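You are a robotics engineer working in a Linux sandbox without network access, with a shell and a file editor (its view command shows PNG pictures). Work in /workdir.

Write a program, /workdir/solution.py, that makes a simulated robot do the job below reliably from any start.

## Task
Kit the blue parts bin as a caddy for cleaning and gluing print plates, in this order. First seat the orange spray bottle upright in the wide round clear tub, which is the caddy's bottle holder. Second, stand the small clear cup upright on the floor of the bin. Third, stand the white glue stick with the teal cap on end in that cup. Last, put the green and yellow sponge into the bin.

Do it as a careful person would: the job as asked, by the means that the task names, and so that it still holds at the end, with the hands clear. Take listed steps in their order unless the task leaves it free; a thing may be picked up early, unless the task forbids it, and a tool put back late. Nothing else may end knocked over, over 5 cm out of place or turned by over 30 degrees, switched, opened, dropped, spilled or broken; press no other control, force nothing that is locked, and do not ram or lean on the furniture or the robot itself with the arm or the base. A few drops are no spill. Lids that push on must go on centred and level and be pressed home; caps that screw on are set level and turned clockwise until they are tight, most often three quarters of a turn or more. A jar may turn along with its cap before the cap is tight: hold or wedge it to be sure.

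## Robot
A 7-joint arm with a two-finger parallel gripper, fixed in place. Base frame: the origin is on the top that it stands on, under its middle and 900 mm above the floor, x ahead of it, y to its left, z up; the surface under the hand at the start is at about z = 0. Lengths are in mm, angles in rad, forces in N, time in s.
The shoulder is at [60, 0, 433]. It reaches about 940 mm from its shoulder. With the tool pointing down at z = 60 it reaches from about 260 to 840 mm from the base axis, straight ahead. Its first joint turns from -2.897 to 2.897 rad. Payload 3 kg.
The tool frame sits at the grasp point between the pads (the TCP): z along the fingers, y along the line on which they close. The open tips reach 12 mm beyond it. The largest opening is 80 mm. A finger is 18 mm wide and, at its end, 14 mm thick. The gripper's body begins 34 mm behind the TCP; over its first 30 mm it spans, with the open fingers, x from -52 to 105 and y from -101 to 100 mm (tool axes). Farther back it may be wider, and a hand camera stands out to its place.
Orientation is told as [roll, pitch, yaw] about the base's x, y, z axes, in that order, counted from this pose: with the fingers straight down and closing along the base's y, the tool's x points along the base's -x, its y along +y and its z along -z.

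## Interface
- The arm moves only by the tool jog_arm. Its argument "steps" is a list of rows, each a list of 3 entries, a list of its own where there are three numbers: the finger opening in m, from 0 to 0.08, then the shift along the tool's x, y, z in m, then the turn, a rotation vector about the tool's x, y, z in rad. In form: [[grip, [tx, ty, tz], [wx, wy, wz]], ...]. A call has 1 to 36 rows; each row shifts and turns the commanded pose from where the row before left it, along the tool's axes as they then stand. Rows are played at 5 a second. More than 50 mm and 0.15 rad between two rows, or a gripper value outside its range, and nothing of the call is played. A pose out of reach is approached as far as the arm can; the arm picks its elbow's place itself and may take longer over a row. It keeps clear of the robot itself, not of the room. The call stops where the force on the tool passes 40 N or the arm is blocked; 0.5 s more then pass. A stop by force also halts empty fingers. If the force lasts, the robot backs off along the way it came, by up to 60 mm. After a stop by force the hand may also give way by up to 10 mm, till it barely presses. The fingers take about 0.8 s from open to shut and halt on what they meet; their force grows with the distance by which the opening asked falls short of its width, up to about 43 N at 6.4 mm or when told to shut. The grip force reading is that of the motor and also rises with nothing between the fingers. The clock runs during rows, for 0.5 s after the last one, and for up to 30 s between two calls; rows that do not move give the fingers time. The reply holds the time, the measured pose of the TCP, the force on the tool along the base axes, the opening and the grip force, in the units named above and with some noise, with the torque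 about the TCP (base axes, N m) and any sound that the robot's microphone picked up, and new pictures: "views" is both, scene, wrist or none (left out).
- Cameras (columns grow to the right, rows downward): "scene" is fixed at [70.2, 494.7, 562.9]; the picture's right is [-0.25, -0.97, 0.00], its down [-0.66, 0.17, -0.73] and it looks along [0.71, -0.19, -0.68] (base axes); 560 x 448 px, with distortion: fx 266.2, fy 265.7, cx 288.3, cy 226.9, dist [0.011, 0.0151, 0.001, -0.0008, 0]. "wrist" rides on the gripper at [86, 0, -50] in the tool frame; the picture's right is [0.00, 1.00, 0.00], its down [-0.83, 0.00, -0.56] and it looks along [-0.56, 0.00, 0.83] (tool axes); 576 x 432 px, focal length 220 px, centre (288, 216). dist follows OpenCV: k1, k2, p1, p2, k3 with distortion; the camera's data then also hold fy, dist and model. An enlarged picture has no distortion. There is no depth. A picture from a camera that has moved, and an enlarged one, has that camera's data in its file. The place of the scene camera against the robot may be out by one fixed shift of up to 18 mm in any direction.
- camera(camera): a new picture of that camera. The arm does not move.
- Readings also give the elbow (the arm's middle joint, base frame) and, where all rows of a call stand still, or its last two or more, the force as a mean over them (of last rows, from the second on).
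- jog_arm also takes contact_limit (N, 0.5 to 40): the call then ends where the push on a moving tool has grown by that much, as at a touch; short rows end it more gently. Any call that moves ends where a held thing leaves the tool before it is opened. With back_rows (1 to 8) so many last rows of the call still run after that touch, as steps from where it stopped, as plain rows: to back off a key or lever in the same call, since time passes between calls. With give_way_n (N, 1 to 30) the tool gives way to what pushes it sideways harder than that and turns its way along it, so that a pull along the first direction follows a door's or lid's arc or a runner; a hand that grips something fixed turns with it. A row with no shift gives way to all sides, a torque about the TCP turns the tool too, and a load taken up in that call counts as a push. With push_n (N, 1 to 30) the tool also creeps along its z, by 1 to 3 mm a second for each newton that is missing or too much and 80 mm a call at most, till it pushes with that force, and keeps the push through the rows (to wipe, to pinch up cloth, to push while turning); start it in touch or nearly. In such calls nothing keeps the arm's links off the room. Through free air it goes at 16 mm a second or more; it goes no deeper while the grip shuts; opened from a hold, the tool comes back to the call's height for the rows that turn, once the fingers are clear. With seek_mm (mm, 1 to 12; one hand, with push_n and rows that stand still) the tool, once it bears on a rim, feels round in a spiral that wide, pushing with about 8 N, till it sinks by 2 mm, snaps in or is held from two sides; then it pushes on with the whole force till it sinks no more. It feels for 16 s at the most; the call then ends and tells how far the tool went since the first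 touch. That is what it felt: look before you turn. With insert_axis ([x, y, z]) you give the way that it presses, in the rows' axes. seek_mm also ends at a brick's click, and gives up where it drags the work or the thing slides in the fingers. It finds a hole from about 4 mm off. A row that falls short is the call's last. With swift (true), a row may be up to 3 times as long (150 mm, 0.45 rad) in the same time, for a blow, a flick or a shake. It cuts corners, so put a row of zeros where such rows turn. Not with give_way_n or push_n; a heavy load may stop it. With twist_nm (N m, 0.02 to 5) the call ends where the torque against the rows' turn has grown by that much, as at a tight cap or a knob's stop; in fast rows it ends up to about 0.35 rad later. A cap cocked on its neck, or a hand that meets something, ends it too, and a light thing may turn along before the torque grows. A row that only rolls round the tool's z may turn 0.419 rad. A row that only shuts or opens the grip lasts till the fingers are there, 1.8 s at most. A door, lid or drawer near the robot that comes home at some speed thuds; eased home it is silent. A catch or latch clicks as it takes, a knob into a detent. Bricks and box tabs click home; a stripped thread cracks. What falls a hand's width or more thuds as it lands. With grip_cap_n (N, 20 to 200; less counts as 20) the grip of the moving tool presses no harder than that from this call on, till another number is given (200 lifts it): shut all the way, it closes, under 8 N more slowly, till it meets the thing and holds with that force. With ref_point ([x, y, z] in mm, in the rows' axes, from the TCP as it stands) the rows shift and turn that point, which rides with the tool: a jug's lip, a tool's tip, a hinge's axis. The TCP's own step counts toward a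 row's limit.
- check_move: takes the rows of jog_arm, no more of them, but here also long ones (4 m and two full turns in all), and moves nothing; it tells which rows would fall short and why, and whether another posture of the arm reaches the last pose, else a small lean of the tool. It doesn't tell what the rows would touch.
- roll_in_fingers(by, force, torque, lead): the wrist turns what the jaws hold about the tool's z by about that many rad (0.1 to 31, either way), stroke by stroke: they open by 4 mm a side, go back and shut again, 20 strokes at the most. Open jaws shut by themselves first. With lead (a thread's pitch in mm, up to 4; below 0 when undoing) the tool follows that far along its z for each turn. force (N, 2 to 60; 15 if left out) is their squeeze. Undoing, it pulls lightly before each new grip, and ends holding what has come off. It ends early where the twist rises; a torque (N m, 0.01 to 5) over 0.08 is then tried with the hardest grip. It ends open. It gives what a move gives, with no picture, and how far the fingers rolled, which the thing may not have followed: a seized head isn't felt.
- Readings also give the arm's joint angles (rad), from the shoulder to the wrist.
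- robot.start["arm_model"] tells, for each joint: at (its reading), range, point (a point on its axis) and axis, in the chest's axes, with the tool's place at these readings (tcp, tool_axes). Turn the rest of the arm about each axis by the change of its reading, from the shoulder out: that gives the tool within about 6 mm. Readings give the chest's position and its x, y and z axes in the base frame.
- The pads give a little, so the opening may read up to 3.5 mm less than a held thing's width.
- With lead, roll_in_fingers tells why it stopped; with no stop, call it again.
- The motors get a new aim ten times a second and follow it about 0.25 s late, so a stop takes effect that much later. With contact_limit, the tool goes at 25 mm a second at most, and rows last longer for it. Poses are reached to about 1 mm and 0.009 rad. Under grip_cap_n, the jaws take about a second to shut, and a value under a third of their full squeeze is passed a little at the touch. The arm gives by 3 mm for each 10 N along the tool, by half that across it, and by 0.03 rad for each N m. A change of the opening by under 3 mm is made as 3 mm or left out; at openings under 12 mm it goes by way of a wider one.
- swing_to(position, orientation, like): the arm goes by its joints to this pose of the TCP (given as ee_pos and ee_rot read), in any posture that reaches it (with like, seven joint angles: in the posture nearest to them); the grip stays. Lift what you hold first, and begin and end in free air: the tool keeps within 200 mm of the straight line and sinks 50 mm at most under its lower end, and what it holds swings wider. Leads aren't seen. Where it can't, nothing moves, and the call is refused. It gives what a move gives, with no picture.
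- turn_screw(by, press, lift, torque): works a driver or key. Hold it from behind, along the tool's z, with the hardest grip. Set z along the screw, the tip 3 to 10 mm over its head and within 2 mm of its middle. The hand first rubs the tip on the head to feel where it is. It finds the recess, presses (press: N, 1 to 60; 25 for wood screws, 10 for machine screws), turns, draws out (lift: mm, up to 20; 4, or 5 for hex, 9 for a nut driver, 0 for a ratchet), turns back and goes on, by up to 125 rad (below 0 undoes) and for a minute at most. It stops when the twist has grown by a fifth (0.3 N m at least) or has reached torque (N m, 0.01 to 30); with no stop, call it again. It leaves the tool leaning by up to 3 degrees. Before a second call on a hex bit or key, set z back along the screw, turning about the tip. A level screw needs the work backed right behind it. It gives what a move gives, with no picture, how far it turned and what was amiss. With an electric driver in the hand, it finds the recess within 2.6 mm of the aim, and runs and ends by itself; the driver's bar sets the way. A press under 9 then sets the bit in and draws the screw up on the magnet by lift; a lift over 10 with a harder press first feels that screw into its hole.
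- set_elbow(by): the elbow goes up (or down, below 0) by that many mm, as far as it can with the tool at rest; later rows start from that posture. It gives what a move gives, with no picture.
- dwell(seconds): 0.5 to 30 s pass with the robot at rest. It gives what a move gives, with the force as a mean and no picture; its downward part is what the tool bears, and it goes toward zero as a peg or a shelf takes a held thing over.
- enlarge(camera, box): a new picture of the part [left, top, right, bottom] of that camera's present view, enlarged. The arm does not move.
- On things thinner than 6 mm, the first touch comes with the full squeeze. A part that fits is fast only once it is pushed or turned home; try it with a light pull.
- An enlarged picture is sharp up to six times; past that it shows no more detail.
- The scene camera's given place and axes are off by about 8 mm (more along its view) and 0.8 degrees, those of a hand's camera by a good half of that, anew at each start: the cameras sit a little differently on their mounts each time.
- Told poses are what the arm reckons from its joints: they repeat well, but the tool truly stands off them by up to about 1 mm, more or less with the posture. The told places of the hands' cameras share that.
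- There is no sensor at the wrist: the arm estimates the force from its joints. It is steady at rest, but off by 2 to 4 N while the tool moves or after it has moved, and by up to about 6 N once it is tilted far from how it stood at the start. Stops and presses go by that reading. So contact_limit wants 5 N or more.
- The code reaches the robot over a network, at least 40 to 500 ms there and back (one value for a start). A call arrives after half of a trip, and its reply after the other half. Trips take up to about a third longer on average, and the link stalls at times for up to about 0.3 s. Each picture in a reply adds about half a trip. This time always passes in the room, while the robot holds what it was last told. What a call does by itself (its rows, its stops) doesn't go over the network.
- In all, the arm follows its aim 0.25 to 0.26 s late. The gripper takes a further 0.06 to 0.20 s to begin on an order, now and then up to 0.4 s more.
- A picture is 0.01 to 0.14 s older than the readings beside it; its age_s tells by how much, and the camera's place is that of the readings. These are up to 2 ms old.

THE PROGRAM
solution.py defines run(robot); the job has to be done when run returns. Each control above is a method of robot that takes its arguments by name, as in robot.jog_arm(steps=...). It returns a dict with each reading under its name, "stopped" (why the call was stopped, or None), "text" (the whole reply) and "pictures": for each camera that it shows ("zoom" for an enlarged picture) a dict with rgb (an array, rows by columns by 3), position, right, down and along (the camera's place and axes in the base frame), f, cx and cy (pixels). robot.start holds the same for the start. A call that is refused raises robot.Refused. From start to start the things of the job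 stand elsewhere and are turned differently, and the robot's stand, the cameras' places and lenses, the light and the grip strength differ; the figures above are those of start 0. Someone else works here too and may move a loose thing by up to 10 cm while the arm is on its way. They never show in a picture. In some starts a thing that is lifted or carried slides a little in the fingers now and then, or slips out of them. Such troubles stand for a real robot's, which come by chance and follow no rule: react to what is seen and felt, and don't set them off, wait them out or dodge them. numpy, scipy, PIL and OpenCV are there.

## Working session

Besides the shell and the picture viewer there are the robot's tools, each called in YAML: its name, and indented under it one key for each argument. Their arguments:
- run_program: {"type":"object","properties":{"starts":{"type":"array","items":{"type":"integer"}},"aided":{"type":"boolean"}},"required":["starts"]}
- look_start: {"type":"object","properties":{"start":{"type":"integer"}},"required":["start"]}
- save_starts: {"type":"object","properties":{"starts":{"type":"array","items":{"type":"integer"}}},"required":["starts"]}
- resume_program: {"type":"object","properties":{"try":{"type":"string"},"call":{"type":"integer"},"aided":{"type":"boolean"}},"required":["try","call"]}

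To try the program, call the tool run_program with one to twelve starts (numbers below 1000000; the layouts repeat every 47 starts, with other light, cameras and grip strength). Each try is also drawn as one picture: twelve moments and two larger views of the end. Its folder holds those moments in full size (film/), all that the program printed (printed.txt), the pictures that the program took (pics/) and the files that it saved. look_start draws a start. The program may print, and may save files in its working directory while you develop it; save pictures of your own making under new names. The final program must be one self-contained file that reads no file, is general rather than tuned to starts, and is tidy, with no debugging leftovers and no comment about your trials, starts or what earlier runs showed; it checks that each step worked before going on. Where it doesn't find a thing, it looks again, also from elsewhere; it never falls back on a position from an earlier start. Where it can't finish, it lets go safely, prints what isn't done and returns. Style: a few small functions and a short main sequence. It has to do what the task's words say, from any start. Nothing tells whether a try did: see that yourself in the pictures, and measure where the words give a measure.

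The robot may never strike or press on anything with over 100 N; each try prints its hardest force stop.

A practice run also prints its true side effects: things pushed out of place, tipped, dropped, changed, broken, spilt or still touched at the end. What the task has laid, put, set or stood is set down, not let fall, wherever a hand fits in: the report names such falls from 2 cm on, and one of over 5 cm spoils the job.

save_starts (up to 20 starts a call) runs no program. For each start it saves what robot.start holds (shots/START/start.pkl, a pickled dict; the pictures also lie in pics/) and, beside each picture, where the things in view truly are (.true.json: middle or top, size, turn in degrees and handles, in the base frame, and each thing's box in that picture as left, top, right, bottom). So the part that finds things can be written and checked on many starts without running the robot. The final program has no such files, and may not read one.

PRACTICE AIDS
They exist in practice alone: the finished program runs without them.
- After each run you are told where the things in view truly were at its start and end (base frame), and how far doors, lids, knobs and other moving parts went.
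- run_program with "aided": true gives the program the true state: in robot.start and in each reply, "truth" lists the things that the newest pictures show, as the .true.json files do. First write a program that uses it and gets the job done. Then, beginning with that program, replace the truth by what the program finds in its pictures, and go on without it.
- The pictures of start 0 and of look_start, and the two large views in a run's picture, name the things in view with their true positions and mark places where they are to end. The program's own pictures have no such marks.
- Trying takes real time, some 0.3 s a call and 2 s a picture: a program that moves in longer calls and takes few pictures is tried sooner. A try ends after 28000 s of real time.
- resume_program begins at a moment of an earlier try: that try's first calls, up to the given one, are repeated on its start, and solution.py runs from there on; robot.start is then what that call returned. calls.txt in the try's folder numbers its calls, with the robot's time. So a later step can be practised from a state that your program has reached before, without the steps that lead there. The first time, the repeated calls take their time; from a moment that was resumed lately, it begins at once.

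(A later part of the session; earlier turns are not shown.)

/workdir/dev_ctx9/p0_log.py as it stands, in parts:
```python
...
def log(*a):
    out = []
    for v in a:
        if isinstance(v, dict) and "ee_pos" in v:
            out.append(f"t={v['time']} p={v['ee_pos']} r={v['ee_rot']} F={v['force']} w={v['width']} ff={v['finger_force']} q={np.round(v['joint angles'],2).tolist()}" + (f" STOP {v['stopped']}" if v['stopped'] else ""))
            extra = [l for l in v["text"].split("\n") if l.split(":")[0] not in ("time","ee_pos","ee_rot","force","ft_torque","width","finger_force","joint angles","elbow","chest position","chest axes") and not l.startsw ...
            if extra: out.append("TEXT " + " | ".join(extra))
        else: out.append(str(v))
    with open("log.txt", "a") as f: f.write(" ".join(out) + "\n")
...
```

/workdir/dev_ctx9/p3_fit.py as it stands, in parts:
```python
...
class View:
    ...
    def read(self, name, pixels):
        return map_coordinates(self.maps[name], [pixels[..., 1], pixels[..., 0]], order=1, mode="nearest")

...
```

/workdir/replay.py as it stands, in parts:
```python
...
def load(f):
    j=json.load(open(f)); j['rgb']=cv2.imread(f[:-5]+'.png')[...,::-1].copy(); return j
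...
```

run_program:
  starts: [2001,2007,2013,2019,2025,2031,2037,2043]

```text
start 2001: the program ran to its end; ended at 663 s after 283 calls; force stops 0; side effects: none; picture: runs/060_start2001/film.png
truly, at the start (base frame, mm): alcohol spray bottle middle [313.0, 329.0, 112.0], turned 62.0 degrees; sample tub middle [778.0, 354.0, 45.0], turned -135.0 degrees; rinsing cup middle [515.0, 388.0, 43.0], turned 51.0 degrees; sample bin top [813.0, 389.0, 4.0], turned -45.0 degrees; glue stick middle [321.0, 229.0, 49.0], turned 122.0 degrees; sponge middle [629.0, 347.0, 16.0]; parts bin middle [813.0, 389.0, 63.0], turned -45.0 degrees; filament spool middle [556.0, -287.0, 563.0], turned -135.0 degrees; kitchen scale middle [470.0, 81.0, 9.0], turned -135.0 degrees; small spray bottle trigger middle [298.0, 302.0, 180.0], turned to -0.0 degrees (shut 0.0, open 20.0); toy sailboat middle [425.0, -51.0, 24.0], turned -125.0 degrees; kitchen scale tare button middle [371.0, 103.0, 19.0], slid to -0.0 (shut 0.0, open 2.0); cracked print middle [370.0, 2.0, 14.0], turned -155.0 degrees; squirrel figurine middle [611.0, 119.0, 28.0], turned 175.0 degrees; dryer lid middle [361.0, -219.0, 110.0], turned to -0.0 degrees (shut 0.0, open 100.0); filament spool middle [636.0, -99.0, 34.0], turned -115.0 degrees
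truly, at the end (base frame, mm): alcohol spray bottle middle [811.0, 383.0, 120.0], turned -166.0 degrees; sample tub middle [806.0, 376.0, 45.0], turned -124.0 degrees; rinsing cup middle [709.0, 327.0, 47.0], turned 56.0 degrees; glue stick middle [710.0, 328.0, 57.0], turned 87.0 degrees; sponge middle [755.0, 293.0, 52.0]; parts bin middle [779.0, 361.0, 63.0], turned -44.0 degrees; small spray bottle trigger middle [840.0, 390.0, 188.0], turned to -0.0 degrees (shut 0.0, open 20.0); chick figurine middle [673.0, 430.0, 20.0], turned -105.0 degrees; fox figurine middle [705.0, 468.0, 25.0], turned -145.0 degrees; penguin figurine middle [748.0, 509.0, 27.0], turned -115.0 degrees; printed box lid middle [683.0, 217.0, 11.0], turned -135.0 degrees; scrap tin middle [803.0, 173.0, 30.0], turned -135.0 degrees; print offcut middle [793.0, 191.0, 9.0], turned -135.0 degrees; gnome figurine middle [789.0, 547.0, 37.0], turned -150.0 degrees; print offcut middle [803.0, 173.0, 9.0], turned -129.0 degrees; print offcut middle [812.0, 156.0, 9.0], turned -123.0 degrees
truly, parts that move: small spray bottle trigger turns from 0 (shut) to 20 (open) degrees: -0 at the start, -0 to -0 on the way, -0 at the end; kitchen scale tare button slides from 0 (shut) to 2 (open) mm: -0 at the start, -0 to -0 on the way, -0 at the end; dryer lid turns from 0 (shut) to 100 (open) degrees: -0 at the start, -0 to -0 on the way, -0 at the end; green gear turns from 0 (shut) to 360 (open) degrees: -0 at the start, -0 to -0 on the way, -0 at the end; green gear turns from 0 (shut) to 360 (open) degrees: -0 at the start, -0 to -0 on the way, -0 at the end; green sun gear turns from 0 (shut) to 360 (open) degrees: 0 at the start, 0 to 0 on the way, 0 at the end; green gear turns from 0 (shut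) to 360 (open) degrees: -0 at the start, -0 to -0 on the way, -0 at the end; green gear turns from 0 (shut) to 360 (open) degrees: -0 at the start, -0 to -0 on the way, -0 at the end

start 2007: the program ran to its end; ended at 621 s after 238 calls; force stops 0; side effects: none; picture: runs/060_start2007/film.png
truly, at the start (base frame, mm): alcohol spray bottle middle [297.0, 178.0, 112.0], turned -90.0 degrees; sample tub middle [636.0, 212.0, 45.0], turned -135.0 degrees; rinsing cup middle [525.0, 414.0, 43.0], turned -139.0 degrees; glue stick middle [314.0, 373.0, 49.0], turned 154.0 degrees; sponge middle [432.0, 254.0, 16.0]; parts bin middle [672.0, 247.0, 63.0], turned -45.0 degrees; small spray bottle trigger middle [297.0, 209.0, 180.0], turned to -0.0 degrees (shut 0.0, open 20.0)
truly, at the end (base frame, mm): alcohol spray bottle middle [629.0, 217.0, 120.0], turned -76.0 degrees; sample tub middle [637.0, 211.0, 45.0], turned -135.0 degrees; rinsing cup middle [716.0, 306.0, 47.0], turned 140.0 degrees; sample bin top [672.0, 246.0, 4.0], turned -45.0 degrees; glue stick middle [716.0, 300.0, 57.0], turned 113.0 degrees; sponge middle [737.0, 250.0, 52.0]; parts bin middle [672.0, 246.0, 63.0], turned -45.0 degrees; small spray bottle trigger middle [622.0, 247.0, 188.0], turned to -0.0 degrees (shut 0.0, open 20.0); penguin figurine middle [607.0, 368.0, 27.0], turned -115.0 degrees; fox figurine middle [564.0, 327.0, 25.0], turned -145.0 degrees; gnome figurine middle [648.0, 405.0, 37.0], turned -150.0 degrees; chick figurine middle [532.0, 289.0, 20.0], turned -105.0 degrees; owl figurine middle [684.0, 446.0, 30.0], turned -125.0 degrees; printed box lid middle [552.0, 85.0, 11.0], turned -135.0 degrees; scrap tin middle [661.0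, 32.0, 30.0], turned -135.0 degrees; print offcut middle [661.0, 32.0, 9.0], turned -129.0 degrees
truly, parts that move: small spray bottle trigger turns from 0 (shut) to 20 (open) degrees: -0 at the start, -0 to -0 on the way, -0 at the end; kitchen scale tare button slides from 0 (shut) to 2 (open) mm: -0 at the start, -0 to -0 on the way, -0 at the end

start 2013: the program ran to its end; ended at 586 s after 225 calls; force stops 0; side effects: none; picture: runs/060_start2013/film.png
truly, at the start (base frame, mm): alcohol spray bottle middle [381.0, 468.0, 112.0], turned -70.0 degrees; sample tub middle [636.0, 212.0, 45.0], turned -135.0 degrees; rinsing cup middle [527.0, 569.0, 43.0], turned 121.0 degrees; sample bin top [672.0, 248.0, 4.0], turned -45.0 degrees; glue stick middle [227.0, 318.0, 49.0], turned -95.0 degrees; sponge middle [349.0, 275.0, 16.0]; parts bin middle [672.0, 248.0, 63.0], turned -45.0 degrees; small spray bottle trigger middle [371.0, 497.0, 180.0], turned to -0.0 degrees (shut 0.0, open 20.0); chick figurine middle [532.0, 289.0, 20.0], turned -105.0 degrees; fox figurine middle [563.0, 327.0, 25.0], turned -145.0 degrees; sanding block middle [424.0, 113.0, 15.0], turned -47.0 degrees; penguin figurine middle [606.0, 368.0, 27.0], turned -115.0 degrees; printed box lid middle [552.0, 85.0, 11.0], turned -135.0 degrees; plastic scraper middle [380.0, 62.0, 6.0], turned -135.0 degrees; gnome figurine middle [648.0, 405.0, 37.0], turned -150.0 degrees
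truly, at the end (base frame, mm): alcohol spray bottle middle [629.0, 223.0, 120.0], turned -75.0 degrees; sample tub middle [636.0, 212.0, 45.0], turned -135.0 degrees; rinsing cup middle [702.0, 318.0, 47.0], turned 102.0 degrees; sample bin top [672.0, 248.0, 4.0], turned -45.0 degrees; glue stick middle [704.0, 318.0, 57.0], turned -124.0 degrees; sponge middle [723.0, 259.0, 52.0]; parts bin middle [672.0, 248.0, 63.0], turned -45.0 degrees; small spray bottle trigger middle [621.0, 253.0, 188.0], turned to -0.0 degrees (shut 0.0, open 20.0); penguin figurine middle [606.0, 368.0, 27.0], turned -115.0 degrees; gnome figurine middle [648.0, 405.0, 37.0], turned -150.0 degrees; fox figurine middle [563.0, 327.0, 25.0], turned -145.0 degrees; chick figurine middle [532.0, 289.0, 20.0], turned -105.0 degrees; owl figurine middle [684.0, 446.0, 30.0], turned -125.0 degrees; printed box lid middle [552.0, 85.0, 11.0], turned -135.0 degrees; scrap tin middle [661.0, 32.0, 30.0], turned -135.0 degrees; print offcut middle [670.0, 14.0, 9.0], turned -123.0 degrees
truly, parts that move: small spray bottle trigger turns from 0 (shut) to 20 (open) degrees: -0 at the start, -0 to -0 on the way, -0 at the end; kitchen scale tare button slides from 0 (shut) to 2 (open) mm: -0 at the start, -0 to -0 on the way, -0 at the end

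start 2019: the program ran to its end; ended at 477 s after 219 calls; force stops 0; side effects: none; picture: runs/060_start2019/film.png
truly, at the start (base frame, mm): alcohol spray bottle middle [435.0, 516.0, 112.0], turned 0.0 degrees; sample tub middle [601.0, 177.0, 45.0], turned -135.0 degrees; rinsing cup middle [455.0, 354.0, 43.0], turned 109.0 degrees; sample bin top [636.0, 212.0, 4.0], turned -45.0 degrees; glue stick middle [412.0, 187.0, 49.0], turned 48.0 degrees; sponge middle [296.0, 339.0, 16.0]; parts bin middle [636.0, 212.0, 63.0], turned -45.0 degrees; filament spool middle [704.0, -138.0, 563.0], turned -135.0 degrees; filament spool middle [379.0, -464.0, 563.0], turned -135.0 degrees; squirrel figurine middle [435.0, -58.0, 28.0], turned 175.0 degrees; kitchen scale middle [293.0, -95.0, 9.0], turned -135.0 degrees; filament spool middle [460.0, -276.0, 34.0], turned -115.0 degrees; plastic scraper middle [344.0, 26.0, 6.0], turned -135.0 degrees; sanding block middle [389.0, 78.0, 15.0], turned -47.0 degrees; printed box lid middle [516.0, 50.0, 11.0], turned -135.0 degrees; plastic mug middle [640.0, -129.0, 55.0], turned 165.0 degrees
truly, at the end (base frame, mm): alcohol spray bottle middle [593.0, 183.0, 120.0], turned -60.0 degrees; sample tub middle [601.0, 177.0, 45.0], turned -135.0 degrees; rinsing cup middle [663.0, 282.0, 47.0], turned 169.0 degrees; sample bin top [636.0, 212.0, 4.0], turned -45.0 degrees; glue stick middle [666.0, 280.0, 57.0], turned 71.0 degrees; sponge middle [686.0, 224.0, 52.0]; parts bin middle [636.0, 212.0, 63.0], turned -45.0 degrees; small spray bottle trigger middle [578.0, 209.0, 188.0], turned to -0.0 degrees (shut 0.0, open 20.0); penguin figurine middle [571.0, 332.0, 27.0], turned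 -115.0 degrees; gnome figurine middle [613.0, 370.0, 37.0], turned -150.0 degrees; fox figurine middle [528.0, 291.0, 25.0], turned -145.0 degrees; chick figurine middle [496.0, 253.0, 20.0], turned -105.0 degrees; owl figurine middle [649.0, 411.0, 30.0], turned -125.0 degrees; printed box lid middle [516.0, 50.0, 11.0], turned -135.0 degrees; scrap tin middle [626.0, -3.0, 30.0], turned -135.0 degrees; sanding block middle [389.0, 78.0, 15.0], turned -47.0 degrees
truly, parts that move: small spray bottle trigger turns from 0 (shut) to 20 (open) degrees: -0 at the start, -0 to -0 on the way, -0 at the end

start 2025: the program ran to its end; ended at 502 s after 230 calls; force stops 0; side effects: none; picture: runs/060_start2025/film.png
truly, at the start (base frame, mm): alcohol spray bottle middle [210.0, 233.0, 112.0], turned 18.0 degrees; sample tub middle [636.0, 212.0, 45.0], turned -135.0 degrees; rinsing cup middle [631.0, 520.0, 43.0], turned 153.0 degrees; glue stick middle [523.0, 161.0, 49.0], turned 146.0 degrees; sponge middle [469.0, 242.0, 16.0]; parts bin middle [672.0, 248.0, 63.0], turned -45.0 degrees; small spray bottle trigger middle [181.0, 223.0, 180.0], turned to -0.0 degrees (shut 0.0, open 20.0)
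truly, at the end (base frame, mm): alcohol spray bottle middle [628.0, 215.0, 120.0], turned -60.0 degrees; sample tub middle [636.0, 212.0, 45.0], turned -135.0 degrees; rinsing cup middle [698.0, 317.0, 47.0], turned 177.0 degrees; sample bin top [672.0, 248.0, 4.0], turned -45.0 degrees; glue stick middle [703.0, 310.0, 57.0], turned -47.0 degrees; sponge middle [720.0, 258.0, 52.0]; parts bin middle [672.0, 248.0, 63.0], turned -45.0 degrees; small spray bottle trigger middle [612.0, 242.0, 188.0], turned to -0.0 degrees (shut 0.0, open 20.0); penguin figurine middle [606.0, 368.0, 27.0], turned -115.0 degrees; fox figurine middle [563.0, 327.0, 25.0], turned -145.0 degrees; gnome figurine middle [648.0, 405.0, 37.0], turned -150.0 degrees; chick figurine middle [532.0, 289.0, 20.0], turned -105.0 degrees; owl figurine middle [684.0, 446.0, 30.0], turned -125.0 degrees; printed box lid middle [552.0, 85.0, 11.0], turned -135.0 degrees; scrap tin middle [661.0, 32.0, 30.0], turned -135.0 degrees; print offcut middle [670.0, 14.0, 9.0], turned -123.0 degrees
truly, parts that move: small spray bottle trigger turns from 0 (shut) to 20 (open) degrees: -0 at the start, -0 to -0 on the way, -0 at the end; kitchen scale tare button slides from 0 (shut) to 2 (open) mm: -0 at the start, -0 to -0 on the way, -0 at the end

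start 2031: the program ran to its end; ended at 598 s after 253 calls; force stops 0; side effects: none; picture: runs/060_start2031/film.png
truly, at the start (base frame, mm): alcohol spray bottle middle [279.0, 188.0, 112.0], turned -112.0 degrees; sample tub middle [636.0, 212.0, 45.0], turned -135.0 degrees; rinsing cup middle [488.0, 515.0, 43.0], turned 106.0 degrees; sample bin top [672.0, 248.0, 4.0], turned -45.0 degrees; glue stick middle [233.0, 245.0, 49.0], turned 53.0 degrees; sponge middle [437.0, 255.0, 16.0]; parts bin middle [672.0, 248.0, 63.0], turned -45.0 degrees; small spray bottle trigger middle [290.0, 216.0, 180.0], turned to -0.0 degrees (shut 0.0, open 20.0); sanding block middle [424.0, 113.0, 15.0], turned -47.0 degrees; plastic scraper middle [380.0, 62.0, 6.0], turned -135.0 degrees; squirrel figurine middle [470.0, -23.0, 28.0], turned 175.0 degrees
truly, at the end (base frame, mm): alcohol spray bottle middle [630.0, 219.0, 120.0], turned -75.0 degrees; sample tub middle [636.0, 212.0, 45.0], turned -135.0 degrees; rinsing cup middle [698.0, 318.0, 47.0], turned 87.0 degrees; sample bin top [672.0, 248.0, 4.0], turned -45.0 degrees; glue stick middle [699.0, 314.0, 57.0], turned 41.0 degrees; sponge middle [720.0, 259.0, 52.0]; parts bin middle [672.0, 248.0, 63.0], turned -45.0 degrees; small spray bottle trigger middle [622.0, 248.0, 188.0], turned to -0.0 degrees (shut 0.0, open 20.0); penguin figurine middle [606.0, 368.0, 27.0], turned -115.0 degrees; gnome figurine middle [648.0, 405.0, 37.0], turned -150.0 degrees; fox figurine middle [563.0, 327.0, 25.0], turned -145.0 degrees; chick figurine middle [532.0, 289.0, 20.0], turned -105.0 degrees; owl figurine middle [684.0, 446.0, 30.0], turned -125.0 degrees; printed box lid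 middle [552.0, 85.0, 11.0], turned -135.0 degrees; scrap tin middle [661.0, 32.0, 30.0], turned -135.0 degrees; sanding block middle [424.0, 113.0, 15.0], turned -47.0 degrees
truly, parts that move: small spray bottle trigger turns from 0 (shut) to 20 (open) degrees: -0 at the start, -0 to -0 on the way, -0 at the end; kitchen scale tare button slides from 0 (shut) to 2 (open) mm: -0 at the start, -0 to -0 on the way, -0 at the end

start 2037: the program ran to its end; ended at 537 s after 228 calls; force stops 0; side effects: none; picture: runs/060_start2037/film.png
truly, at the start (base frame, mm): alcohol spray bottle middle [284.0, 241.0, 112.0], turned -144.0 degrees; sample tub middle [707.0, 283.0, 45.0], turned -135.0 degrees; rinsing cup middle [665.0, 568.0, 43.0], turned -125.0 degrees; sample bin top [742.0, 318.0, 4.0], turned -45.0 degrees; glue stick middle [311.0, 170.0, 49.0], turned -50.0 degrees; sponge middle [559.0, 276.0, 16.0]; parts bin middle [742.0, 318.0, 63.0], turned -45.0 degrees; small spray bottle trigger middle [309.0, 259.0, 180.0], turned to -0.0 degrees (shut 0.0, open 20.0)
truly, at the end (base frame, mm): alcohol spray bottle middle [709.0, 270.0, 120.0], turned 120.0 degrees; sample tub middle [707.0, 283.0, 45.0], turned -135.0 degrees; rinsing cup middle [769.0, 385.0, 47.0], turned 162.0 degrees; sample bin top [742.0, 318.0, 4.0], turned -45.0 degrees; glue stick middle [769.0, 384.0, 57.0], turned -143.0 degrees; sponge middle [794.0, 327.0, 52.0]; parts bin middle [742.0, 318.0, 63.0], turned -45.0 degrees; small spray bottle trigger middle [724.0, 244.0, 188.0], turned to -0.0 degrees (shut 0.0, open 20.0); penguin figurine middle [677.0, 439.0, 27.0], turned -115.0 degrees; fox figurine middle [634.0, 398.0,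 25.0], turned -145.0 degrees; gnome figurine middle [719.0, 476.0, 37.0], turned -150.0 degrees; chick figurine middle [602.0, 359.0, 20.0], turned -105.0 degrees; owl figurine middle [755.0, 517.0, 30.0], turned -125.0 degrees; printed box lid middle [622.0, 156.0, 11.0], turned -135.0 degrees; scrap tin middle [732.0, 103.0, 30.0], turned -135.0 degrees; sanding block middle [495.0, 184.0, 15.0], turned -47.0 degrees
truly, parts that move: small spray bottle trigger turns from 0 (shut) to 20 (open) degrees: -0 at the start, -0 to -0 on the way, -0 at the end; kitchen scale tare button slides from 0 (shut) to 2 (open) mm: -0 at the start, -0 to -0 on the way, -0 at the end; green gear turns from 0 (shut) to 360 (open) degrees: -0 at the start, -0 to -0 on the way, -0 at the end; green gear turns from 0 (shut) to 360 (open) degrees: -0 at the start, -0 to -0 on the way, -0 at the end; green gear turns from 0 (shut) to 360 (open) degrees: -0 at the start, -0 to -0 on the way, -0 at the end; green sun gear turns from 0 (shut) to 360 (open) degrees: 0 at the start, 0 to 0 on the way, 0 at the end

start 2043: the program ran to its end; ended at 582 s after 279 calls; force stops 0; side effects: none; picture: runs/060_start2043/film.png
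truly, at the start (base frame, mm): alcohol spray bottle middle [486.0, 391.0, 112.0], turned 42.0 degrees; sample tub middle [636.0, 212.0, 45.0], turned -135.0 degrees; rinsing cup middle [430.0, 277.0, 43.0], turned -51.0 degrees; sample bin top [672.0, 248.0, 4.0], turned -45.0 degrees; glue stick middle [271.0, 331.0, 49.0], turned -8.0 degrees; sponge middle [327.0, 194.0, 16.0]; parts bin middle [672.0, 248.0, 63.0], turned -45.0 degrees; small spray bottle trigger middle [464.0, 371.0, 180.0], turned to -0.0 degrees (shut 0.0, open 20.0); sanding block middle [424.0, 113.0, 15.0], turned -47.0 degrees; chick figurine middle [532.0, 289.0, 20.0], turned -105.0 degrees; printed box lid middle [552.0, 85.0, 11.0], turned -135.0 degrees; fox figurine middle [563.0, 327.0, 25.0], turned -145.0 degrees; plastic scraper middle [380.0, 62.0, 6.0], turned -135.0 degrees; squirrel figurine middle [470.0, -23.0, 28.0], turned 175.0 degrees; penguin figurine middle [606.0, 368.0, 27.0], turned -115.0 degrees
truly, at the end (base frame, mm): alcohol spray bottle middle [630.0, 215.0, 120.0], turned -60.0 degrees; sample tub middle [636.0, 212.0, 45.0], turned -135.0 degrees; rinsing cup middle [700.0, 314.0, 47.0], turned 102.0 degrees; sample bin top [672.0, 248.0, 4.0], turned -45.0 degrees; glue stick middle [700.0, 315.0, 57.0], turned -27.0 degrees; sponge middle [725.0, 257.0, 52.0]; parts bin middle [672.0, 248.0, 63.0], turned -45.0 degrees; small spray bottle trigger middle [615.0, 242.0, 188.0], turned to -0.0 degrees (shut 0.0, open 20.0); penguin figurine middle [606.0, 368.0, 27.0], turned -115.0 degrees; fox figurine middle [563.0, 327.0, 25.0], turned -145.0 degrees; gnome figurine middle [648.0, 405.0, 37.0], turned -150.0 degrees; chick figurine middle [532.0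, 289.0, 20.0], turned -105.0 degrees; owl figurine middle [684.0, 446.0, 30.0], turned -125.0 degrees; printed box lid middle [552.0, 85.0, 11.0], turned -135.0 degrees; scrap tin middle [661.0, 32.0, 30.0], turned -135.0 degrees; print offcut middle [670.0, 14.0, 9.0], turned -123.0 degrees
truly, parts that move: small spray bottle trigger turns from 0 (shut) to 20 (open) degrees: -0 at the start, -0 to -0 on the way, -0 at the end; kitchen scale tare button slides from 0 (shut) to 2 (open) mm: -0 at the start, -0 to -0 on the way, -0 at the end
```

run_program:
  starts: [3001,3002,3003,3004,3005,3007,3008,3009]

```text
start 3001: the program ran to its end; ended at 511 s after 234 calls; force stops 0; side effects: none; picture: runs/061_start3001/film.png
truly, at the start (base frame, mm): alcohol spray bottle middle [439.0, 425.0, 112.0], turned -57.0 degrees; sample tub middle [636.0, 212.0, 45.0], turned -135.0 degrees; rinsing cup middle [532.0, 495.0, 43.0], turned -83.0 degrees; sample bin top [672.0, 248.0, 4.0], turned -45.0 degrees; glue stick middle [453.0, 298.0, 49.0], turned -113.0 degrees; sponge middle [488.0, 205.0, 16.0]; parts bin middle [672.0, 248.0, 63.0], turned -45.0 degrees; small spray bottle trigger middle [422.0, 451.0, 180.0], turned to -0.0 degrees (shut 0.0, open 20.0); chick figurine middle [532.0, 289.0, 20.0], turned -105.0 degrees; sanding block middle [424.0, 113.0, 15.0], turned -47.0 degrees
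truly, at the end (base frame, mm): alcohol spray bottle middle [631.0, 221.0, 120.0], turned -75.0 degrees; sample tub middle [636.0, 212.0, 45.0], turned -135.0 degrees; rinsing cup middle [701.0, 316.0, 47.0], turned -87.0 degrees; sample bin top [672.0, 248.0, 4.0], turned -45.0 degrees; glue stick middle [699.0, 317.0, 57.0], turned -133.0 degrees; sponge middle [725.0, 258.0, 52.0]; parts bin middle [672.0, 248.0, 63.0], turned -45.0 degrees; small spray bottle trigger middle [623.0, 250.0, 188.0], turned to -0.0 degrees (shut 0.0, open 20.0); penguin figurine middle [606.0, 368.0, 27.0], turned -115.0 degrees; gnome figurine middle [648.0, 405.0, 37.0], turned -150.0 degrees; fox figurine middle [563.0, 327.0, 25.0], turned -145.0 degrees; chick figurine middle [532.0, 289.0, 20.0], turned -105.0 degrees; owl figurine middle [684.0, 446.0, 30.0], turned -125.0 degrees; printed box lid middle [552.0, 85.0, 11.0], turned -135.0 degrees; scrap tin middle [661.0, 32.0, 30.0], turned -135.0 degrees; print offcut middle [670.0, 14.0, 9.0], turned -123.0 degrees
truly, parts that move: small spray bottle trigger turns from 0 (shut) to 20 (open) degrees: -0 at the start, -0 to -0 on the way, -0 at the end; kitchen scale tare button slides from 0 (shut) to 2 (open) mm: -0 at the start, -0 to -0 on the way, -0 at the end

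start 3002: the program ran to its end; ended at 537 s after 238 calls; force stops 0; side effects: none; picture: runs/061_start3002/film.png
truly, at the start (base frame, mm): alcohol spray bottle middle [407.0, 17.0, 112.0], turned -112.0 degrees; sample tub middle [650.0, -300.0, 45.0], turned 180.0 degrees; rinsing cup middle [891.0, -89.0, 43.0], turned -74.0 degrees; sample bin top [700.0, -300.0, 4.0], turned -90.0 degrees; glue stick middle [310.0, 12.0, 49.0], turned 118.0 degrees; sponge middle [540.0, -200.0, 16.0]; parts bin middle [700.0, -300.0, 63.0], turned -90.0 degrees; small spray bottle trigger middle [419.0, 45.0, 180.0], turned to -0.0 degrees (shut 0.0, open 20.0); sanding block middle [430.0, -220.0, 15.0], turned -92.0 degrees; plastic scraper middle [362.0, -225.0, 6.0], turned 180.0 degrees; squirrel figurine middle [366.0, -349.0, 28.0], turned 130.0 degrees; printed box lid middle [500.0, -330.0, 11.0], turned 180.0 degrees; chick figurine middle [630.0, -172.0, 20.0], turned -150.0 degrees; kitchen scale middle [240.0, -275.0, 9.0], turned 180.0 degrees; scrap tin middle [540.0, -445.0, 30.0], turned 180.0 degrees; filament spool middle [500.0, -596.0, 563.0], turned 180.0 degrees
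truly, at the end (base frame, mm): alcohol spray bottle middle [647.0, -289.0, 120.0], turned -115.0 degrees; sample tub middle [650.0, -300.0, 45.0], turned -180.0 degrees; rinsing cup middle [769.0, -269.0, 47.0], turned -6.0 degrees; sample bin top [700.0, -300.0, 4.0], turned -90.0 degrees; glue stick middle [767.0, -274.0, 57.0], turned -28.0 degrees; sponge middle [744.0, -333.0, 52.0]; parts bin middle [700.0, -300.0, 63.0], turned -90.0 degrees; small spray bottle trigger middle [660.0, -262.0, 188.0], turned to -0.0 degrees (shut 0.0, open 20.0); penguin figurine middle [739.0, -169.0, 27.0], turned -160.0 degrees; gnome figurine middle [795.0, -172.0, 37.0], turned 165.0 degrees; fox figurine middle [679.0, -168.0, 25.0], turned 170.0 degrees; chick figurine middle [630.0, -172.0, 20.0], turned -150.0 degrees; owl figurine middle [849.0, -168.0, 30.0], turned -170.0 degrees; printed box lid middle [500.0, -330.0, 11.0], turned 180.0 degrees; scrap tin middle [540.0, -445.0, 30.0], turned 180.0 degrees; sanding block middle [430.0, -220.0, 15.0], turned -92.0 degrees
truly, parts that move: small spray bottle trigger turns from 0 (shut) to 20 (open) degrees: -0 at the start, -0 to -0 on the way, -0 at the end; kitchen scale tare button slides from 0 (shut) to 2 (open) mm: -0 at the start, -0 to -0 on the way, -0 at the end

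start 3003: the program ran to its end; ended at 616 s after 272 calls; force stops 0; side effects: none; picture: runs/061_start3003/film.png
truly, at the start (base frame, mm): alcohol spray bottle middle [559.0, 512.0, 112.0], turned -133.0 degrees; sample tub middle [672.0, 247.0, 45.0], turned -135.0 degrees; rinsing cup middle [610.0, 655.0, 43.0], turned 138.0 degrees; sample bin top [707.0, 283.0, 4.0], turned -45.0 degrees; glue stick middle [508.0, 385.0, 49.0], turned -34.0 degrees; sponge middle [474.0, 267.0, 16.0]; parts bin middle [707.0, 283.0, 63.0], turned -45.0 degrees
truly, at the end (base frame, mm): alcohol spray bottle middle [663.0, 258.0, 120.0], turned -69.0 degrees; sample tub middle [672.0, 247.0, 45.0], turned -135.0 degrees; rinsing cup middle [734.0, 353.0, 47.0], turned -17.0 degrees; sample bin top [707.0, 283.0, 4.0], turned -45.0 degrees; glue stick middle [732.0, 353.0, 57.0], turned -75.0 degrees; sponge middle [754.0, 297.0, 52.0]; parts bin middle [707.0, 283.0, 63.0], turned -45.0 degrees; small spray bottle trigger middle [652.0, 287.0, 188.0], turned to -0.0 degrees (shut 0.0, open 20.0); penguin figurine middle [642.0, 403.0, 27.0], turned -115.0 degrees; fox figurine middle [599.0, 362.0, 25.0], turned -145.0 degrees; gnome figurine middle [684.0, 440.0, 37.0], turned -150.0 degrees; chick figurine middle [567.0, 324.0, 20.0], turned -105.0 degrees; owl figurine middle [719.0, 482.0, 30.0], turned -125.0 degrees; printed box lid middle [587.0, 120.0, 11.0], turned -135.0 degrees; scrap tin middle [697.0, 67.0, 30.0], turned -135.0 degrees; sanding block middle [460.0, 148.0, 15.0], turned -47.0 degrees
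truly, parts that move: kitchen scale tare button slides from 0 (shut) to 2 (open) mm: -0 at the start, -0 to -0 on the way, -0 at the end; small spray bottle trigger turns from 0 (shut) to 20 (open) degrees: -0 at the start, -0 to -0 on the way, -0 at the end

start 3004: the program ran to its end; ended at 644 s after 306 calls; force stops 0; side effects: none; picture: runs/061_start3004/film.png
truly, at the start (base frame, mm): alcohol spray bottle middle [194.0, 297.0, 112.0], turned -51.0 degrees; sample tub middle [672.0, 248.0, 45.0], turned -135.0 degrees; rinsing cup middle [513.0, 610.0, 43.0], turned 83.0 degrees; glue stick middle [317.0, 211.0, 49.0], turned 132.0 degrees; sponge middle [523.0, 241.0, 16.0]; parts bin middle [707.0, 283.0, 63.0], turned -45.0 degrees; small spray bottle trigger middle [175.0, 320.0, 180.0], turned to -0.0 degrees (shut 0.0, open 20.0)
truly, at the end (base frame, mm): alcohol spray bottle middle [664.0, 255.0, 120.0], turned -75.0 degrees; sample tub middle [672.0, 248.0, 45.0], turned -135.0 degrees; rinsing cup middle [736.0, 353.0, 47.0], turned 54.0 degrees; sample bin top [707.0, 283.0, 4.0], turned -45.0 degrees; glue stick middle [739.0, 354.0, 57.0], turned 121.0 degrees; sponge middle [757.0, 295.0, 52.0]; parts bin middle [707.0, 283.0, 63.0], turned -45.0 degrees; small spray bottle trigger middle [656.0, 285.0, 188.0], turned to -0.0 degrees (shut 0.0, open 20.0); penguin figurine middle [642.0, 403.0, 27.0], turned -115.0 degrees; fox figurine middle [599.0, 362.0, 25.0], turned -145.0 degrees; gnome figurine middle [683.0, 441.0, 37.0], turned -150.0 degrees; chick figurine middle [567.0, 324.0, 20.0], turned -105.0 degrees; owl figurine middle [719.0, 482.0, 30.0], turned -125.0 degrees; printed box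 lid middle [587.0, 120.0, 11.0], turned -135.0 degrees; scrap tin middle [696.0, 67.0, 30.0], turned -135.0 degrees; print offcut middle [696.0, 67.0, 9.0], turned -129.0 degrees
truly, parts that move: small spray bottle trigger turns from 0 (shut) to 20 (open) degrees: -0 at the start, -0 to -0 on the way, -0 at the end; kitchen scale tare button slides from 0 (shut) to 2 (open) mm: -0 at the start, -0 to -0 on the way, -0 at the end; green gear turns from 0 (shut) to 360 (open) degrees: -0 at the start, -0 to -0 on the way, -0 at the end

start 3005: the program ran to its end; ended at 495 s after 227 calls; force stops 0; side effects: none; picture: runs/061_start3005/film.png
truly, at the start (base frame, mm): alcohol spray bottle middle [289.0, 370.0, 112.0], turned -77.0 degrees; sample tub middle [636.0, 212.0, 45.0], turned -135.0 degrees; rinsing cup middle [495.0, 587.0, 43.0], turned -175.0 degrees; sample bin top [672.0, 247.0, 4.0], turned -45.0 degrees; glue stick middle [436.0, 289.0, 49.0], turned 125.0 degrees; sponge middle [488.0, 205.0, 16.0]; parts bin middle [672.0, 247.0, 63.0], turned -45.0 degrees; small spray bottle trigger middle [283.0, 400.0, 180.0], turned to -0.0 degrees (shut 0.0, open 20.0); chick figurine middle [532.0, 289.0, 20.0], turned -105.0 degrees; fox figurine middle [564.0, 327.0, 25.0], turned -145.0 degrees
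truly, at the end (base frame, mm): alcohol spray bottle middle [630.0, 222.0, 120.0], turned -75.0 degrees; sample tub middle [636.0, 212.0, 45.0], turned -135.0 degrees; rinsing cup middle [698.0, 315.0, 47.0], turned 170.0 degrees; sample bin top [672.0, 247.0, 4.0], turned -45.0 degrees; glue stick middle [698.0, 316.0, 57.0], turned 94.0 degrees; sponge middle [722.0, 260.0, 52.0]; parts bin middle [672.0, 247.0, 63.0], turned -45.0 degrees; small spray bottle trigger middle [622.0, 251.0, 188.0], turned to -0.0 degrees (shut 0.0, open 20.0); penguin figurine middle [607.0, 368.0, 27.0], turned -115.0 degrees; fox figurine middle [564.0, 327.0, 25.0], turned -145.0 degrees; gnome figurine middle [648.0, 405.0, 37.0], turned -150.0 degrees; chick figurine middle [532.0, 289.0, 20.0], turned -105.0 degrees; owl figurine middle [684.0, 446.0, 30.0], turned -125.0 degrees; printed box lid middle [552.0, 85.0, 11.0], turned -135.0 degrees; scrap tin middle [661.0, 32.0, 30.0], turned -135.0 degrees; sanding block middle [424.0, 113.0, 15.0], turned -47.0 degrees
truly, parts that move: small spray bottle trigger turns from 0 (shut) to 20 (open) degrees: -0 at the start, -0 to -0 on the way, -0 at the end; kitchen scale tare button slides from 0 (shut) to 2 (open) mm: -0 at the start, -0 to -0 on the way, -0 at the end

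start 3007: the program ran to its end; ended at 679 s after 291 calls; force stops 0; side effects: none; picture: runs/061_start3007/film.png
truly, at the start (base frame, mm): alcohol spray bottle middle [455.0, 539.0, 112.0], turned -105.0 degrees; sample tub middle [672.0, 248.0, 45.0], turned -135.0 degrees; rinsing cup middle [641.0, 540.0, 43.0], turned 47.0 degrees; sample bin top [707.0, 283.0, 4.0], turned -45.0 degrees; glue stick middle [382.0, 371.0, 49.0], turned 127.0 degrees; sponge middle [484.0, 267.0, 16.0]; parts bin middle [707.0, 283.0, 63.0], turned -45.0 degrees; small spray bottle trigger middle [463.0, 568.0, 180.0], turned to -0.0 degrees (shut 0.0, open 20.0); sanding block middle [460.0, 149.0, 15.0], turned -47.0 degrees
truly, at the end (base frame, mm): alcohol spray bottle middle [664.0, 256.0, 120.0], turned -75.0 degrees; sample tub middle [672.0, 248.0, 45.0], turned -135.0 degrees; rinsing cup middle [736.0, 351.0, 47.0], turned 69.0 degrees; sample bin top [707.0, 283.0, 4.0], turned -45.0 degrees; glue stick middle [733.0, 350.0, 57.0], turned 144.0 degrees; sponge middle [755.0, 297.0, 52.0]; parts bin middle [707.0, 283.0, 63.0], turned -45.0 degrees; small spray bottle trigger middle [656.0, 286.0, 188.0], turned to -0.0 degrees (shut 0.0, open 20.0); penguin figurine middle [642.0, 403.0, 27.0], turned -115.0 degrees; fox figurine middle [599.0, 362.0, 25.0], turned -145.0 degrees; gnome figurine middle [683.0, 441.0, 37.0], turned -150.0 degrees; chick figurine middle [567.0, 324.0, 20.0], turned -105.0 degrees; owl figurine middle [719.0, 482.0, 30.0], turned -125.0 degrees; printed box lid middle [587.0, 120.0, 11.0], turned -135.0 degrees; scrap tin middle [696.0, 67.0, 30.0], turned -135.0 degrees; sanding block middle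 [460.0, 149.0, 15.0], turned -47.0 degrees
truly, parts that move: small spray bottle trigger turns from 0 (shut) to 20 (open) degrees: -0 at the start, -0 to -0 on the way, -0 at the end; kitchen scale tare button slides from 0 (shut) to 2 (open) mm: -0 at the start, -0 to -0 on the way, -0 at the end

start 3008: the program ran to its end; ended at 509 s after 220 calls; force stops 0; side effects: none; picture: runs/061_start3008/film.png
truly, at the start (base frame, mm): alcohol spray bottle middle [222.0, 257.0, 112.0], turned -167.0 degrees; sample tub middle [636.0, 212.0, 45.0], turned -135.0 degrees; rinsing cup middle [434.0, 489.0, 43.0], turned 53.0 degrees; sample bin top [672.0, 248.0, 4.0], turned -45.0 degrees; glue stick middle [385.0, 420.0, 49.0], turned -83.0 degrees; sponge middle [470.0, 206.0, 16.0]; parts bin middle [672.0, 248.0, 63.0], turned -45.0 degrees; printed box lid middle [552.0, 85.0, 11.0], turned -135.0 degrees; squirrel figurine middle [470.0, -23.0, 28.0], turned 175.0 degrees; sanding block middle [424.0, 113.0, 15.0], turned -47.0 degrees; small spray bottle trigger middle [252.0, 263.0, 180.0], turned to -0.0 degrees (shut 0.0, open 20.0); plastic scraper middle [380.0, 62.0, 6.0], turned -135.0 degrees; scrap tin middle [661.0, 32.0, 30.0], turned -135.0 degrees; print offcut middle [652.0, 50.0, 9.0], turned -135.0 degrees; print offcut middle [661.0, 32.0, 9.0], turned -129.0 degrees; filament spool middle [740.0, -103.0, 563.0], turned -135.0 degrees
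truly, at the end (base frame, mm): alcohol spray bottle middle [636.0, 200.0, 120.0], turned 120.0 degrees; sample tub middle [636.0, 212.0, 45.0], turned -135.0 degrees; rinsing cup middle [699.0, 316.0, 47.0], turned 18.0 degrees; sample bin top [672.0, 248.0, 4.0], turned -45.0 degrees; glue stick middle [702.0, 316.0, 57.0], turned -103.0 degrees; sponge middle [722.0, 259.0, 52.0]; parts bin middle [672.0, 248.0, 63.0], turned -45.0 degrees; small spray bottle trigger middle [652.0, 173.0, 188.0], turned to -0.0 degrees (shut 0.0, open 20.0); penguin figurine middle [606.0, 368.0, 27.0], turned -115.0 degrees; fox figurine middle [563.0, 327.0, 25.0], turned -145.0 degrees; gnome figurine middle [648.0, 405.0, 37.0], turned -150.0 degrees; chick figurine middle [532.0, 289.0, 20.0], turned -105.0 degrees; owl figurine middle [684.0, 446.0, 30.0], turned -125.0 degrees; printed box lid middle [552.0, 85.0, 11.0], turned -135.0 degrees; scrap tin middle [661.0, 32.0, 30.0], turned -135.0 degrees; print offcut middle [670.0, 14.0, 9.0], turned -123.0 degrees
truly, parts that move: small spray bottle trigger turns from 0 (shut) to 20 (open) degrees: -0 at the start, -0 to -0 on the way, -0 at the end; kitchen scale tare button slides from 0 (shut) to 2 (open) mm: -0 at the start, -0 to -0 on the way, -0 at the end

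start 3009: the program ran to its end; ended at 521 s after 237 calls; force stops 0; side effects: none; picture: runs/061_start3009/film.png
truly, at the start (base frame, mm): alcohol spray bottle middle [243.0, 316.0, 112.0], turned -142.0 degrees; sample tub middle [672.0, 248.0, 45.0], turned -135.0 degrees; rinsing cup middle [558.0, 600.0, 43.0], turned -7.0 degrees; sample bin top [707.0, 283.0, 4.0], turned -45.0 degrees; glue stick middle [267.0, 80.0, 49.0], turned -42.0 degrees; sponge middle [478.0, 282.0, 16.0]; parts bin middle [707.0, 283.0, 63.0], turned -45.0 degrees; kitchen scale middle [364.0, -25.0, 9.0], turned -135.0 degrees; squirrel figurine middle [505.0, 13.0, 28.0], turned 175.0 degrees; kitchen scale tare button middle [264.0, -3.0, 19.0], slid to -0.0 (shut 0.0, open 2.0); plastic scraper middle [415.0, 97.0, 6.0], turned -135.0 degrees; toy sailboat middle [319.0, -157.0, 24.0], turned -125.0 degrees; cracked print middle [264.0, -104.0, 14.0], turned -155.0 degrees; sanding block middle [460.0, 149.0, 15.0], turned -47.0 degrees; filament spool middle [530.0, -205.0, 34.0], turned -115.0 degrees; cracked print middle [208.0, -48.0, 17.0], turned -120.0 degrees
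truly, at the end (base frame, mm): alcohol spray bottle middle [672.0, 238.0, 120.0], turned 125.0 degrees; sample tub middle [672.0, 248.0, 45.0], turned -135.0 degrees; rinsing cup middle [733.0, 352.0, 47.0], turned -21.0 degrees; sample bin top [707.0, 283.0, 4.0], turned -45.0 degrees; glue stick middle [736.0, 355.0, 57.0], turned -153.0 degrees; sponge middle [761.0, 292.0, 52.0]; parts bin middle [707.0, 283.0, 63.0], turned -45.0 degrees; small spray bottle trigger middle [690.0, 212.0, 188.0], turned to -0.0 degrees (shut 0.0, open 20.0); penguin figurine middle [642.0, 403.0, 27.0], turned -115.0 degrees; gnome figurine middle [683.0, 441.0, 37.0], turned -150.0 degrees; fox figurine middle [599.0, 362.0, 25.0], turned -145.0 degrees; chick figurine middle [567.0, 324.0, 20.0], turned -105.0 degrees; owl figurine middle [719.0, 482.0, 30.0], turned -125.0 degrees; printed box lid middle [587.0, 120.0, 11.0], turned -135.0 degrees; scrap tin middle [696.0, 67.0, 30.0], turned -135.0 degrees; sanding block middle [460.0, 149.0, 15.0], turned -47.0 degrees
truly, parts that move: kitchen scale tare button slides from 0 (shut) to 2 (open) mm: -0 at the start, -0 to -0 on the way, -0 at the end; small spray bottle trigger turns from 0 (shut) to 20 (open) degrees: -0 at the start, -0 to -0 on the way, -0 at the end; green gear turns from 0 (shut) to 360 (open) degrees: -0 at the start, -0 to -0 on the way, -0 at the end; green gear turns from 0 (shut) to 360 (open) degrees: -0 at the start, -0 to -0 on the way, -0 at the end; green gear turns from 0 (shut) to 360 (open) degrees: -0 at the start, -0 to -0 on the way, -0 at the end; green planet carrier turns from 0 (shut) to 360 (open) degrees: 0 at the start, 0 to 0 on the way, 0 at the end; green sun gear turns from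 0 (shut) to 360 (open) degrees: 0 at the start, 0 to 0 on the way, 0 at the end
```

```bash
cd /workdir && cat > lifts.py <<'EOF'
"""lifts.py RUN...: one row per try of the pictures taken with a thing in the fingers (before / after each lift)"""
import cv2,numpy as np,sys,glob,json
W,H,N=100,100,18; rows=[]
for run in sys.argv[1:]:
    t=[]; seen=False
    for f in sorted(glob.glob(f'{run}/pics/*.png')):
        seen|='zoom' in f; j=json.load(open(f[:-4]+'.json'))
        if not seen or 'wrist' not in f or j['position'][2]>330: continue
        im=cv2.resize(cv2.imread(f)[112:432,128:448],(W,H),interpolation=cv2.INTER_AREA); im[:,-1]=0; im[-1]=0
        cv2.putText(im,f.split('/')[-1][:3]+(' '+run[-4:] if not t else ''),(2,11),0,0.4,(255,255,255),1); t.append(im)
    print(run,len(t),repr(open(f'{run}/printed.txt').read()))
    while len(t)%N: t.append(np.zeros((H,W,3),np.uint8))
    rows+=[np.hstack(t[i:i+N]) for i in range(0,len(t),N)]
cv2.imwrite('/tmp/lf.png',np.vstack(rows))
EOF
python lifts.py runs/059_* runs/060_*
```

```text
runs/059_start1083 10 ''
runs/059_start1084 10 ''
runs/059_start1096 12 ''
runs/059_start1098 10 ''
runs/059_start1105 12 ''
runs/059_start1108 10 ''
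runs/059_start1110 18 ''
runs/059_start1158 10 ''
runs/060_start2001 10 ''
runs/060_start2007 10 ''
runs/060_start2013 10 ''
runs/060_start2019 10 ''
runs/060_start2025 10 ''
runs/060_start2031 10 ''
runs/060_start2037 10 ''
runs/060_start2043 11 ''
```

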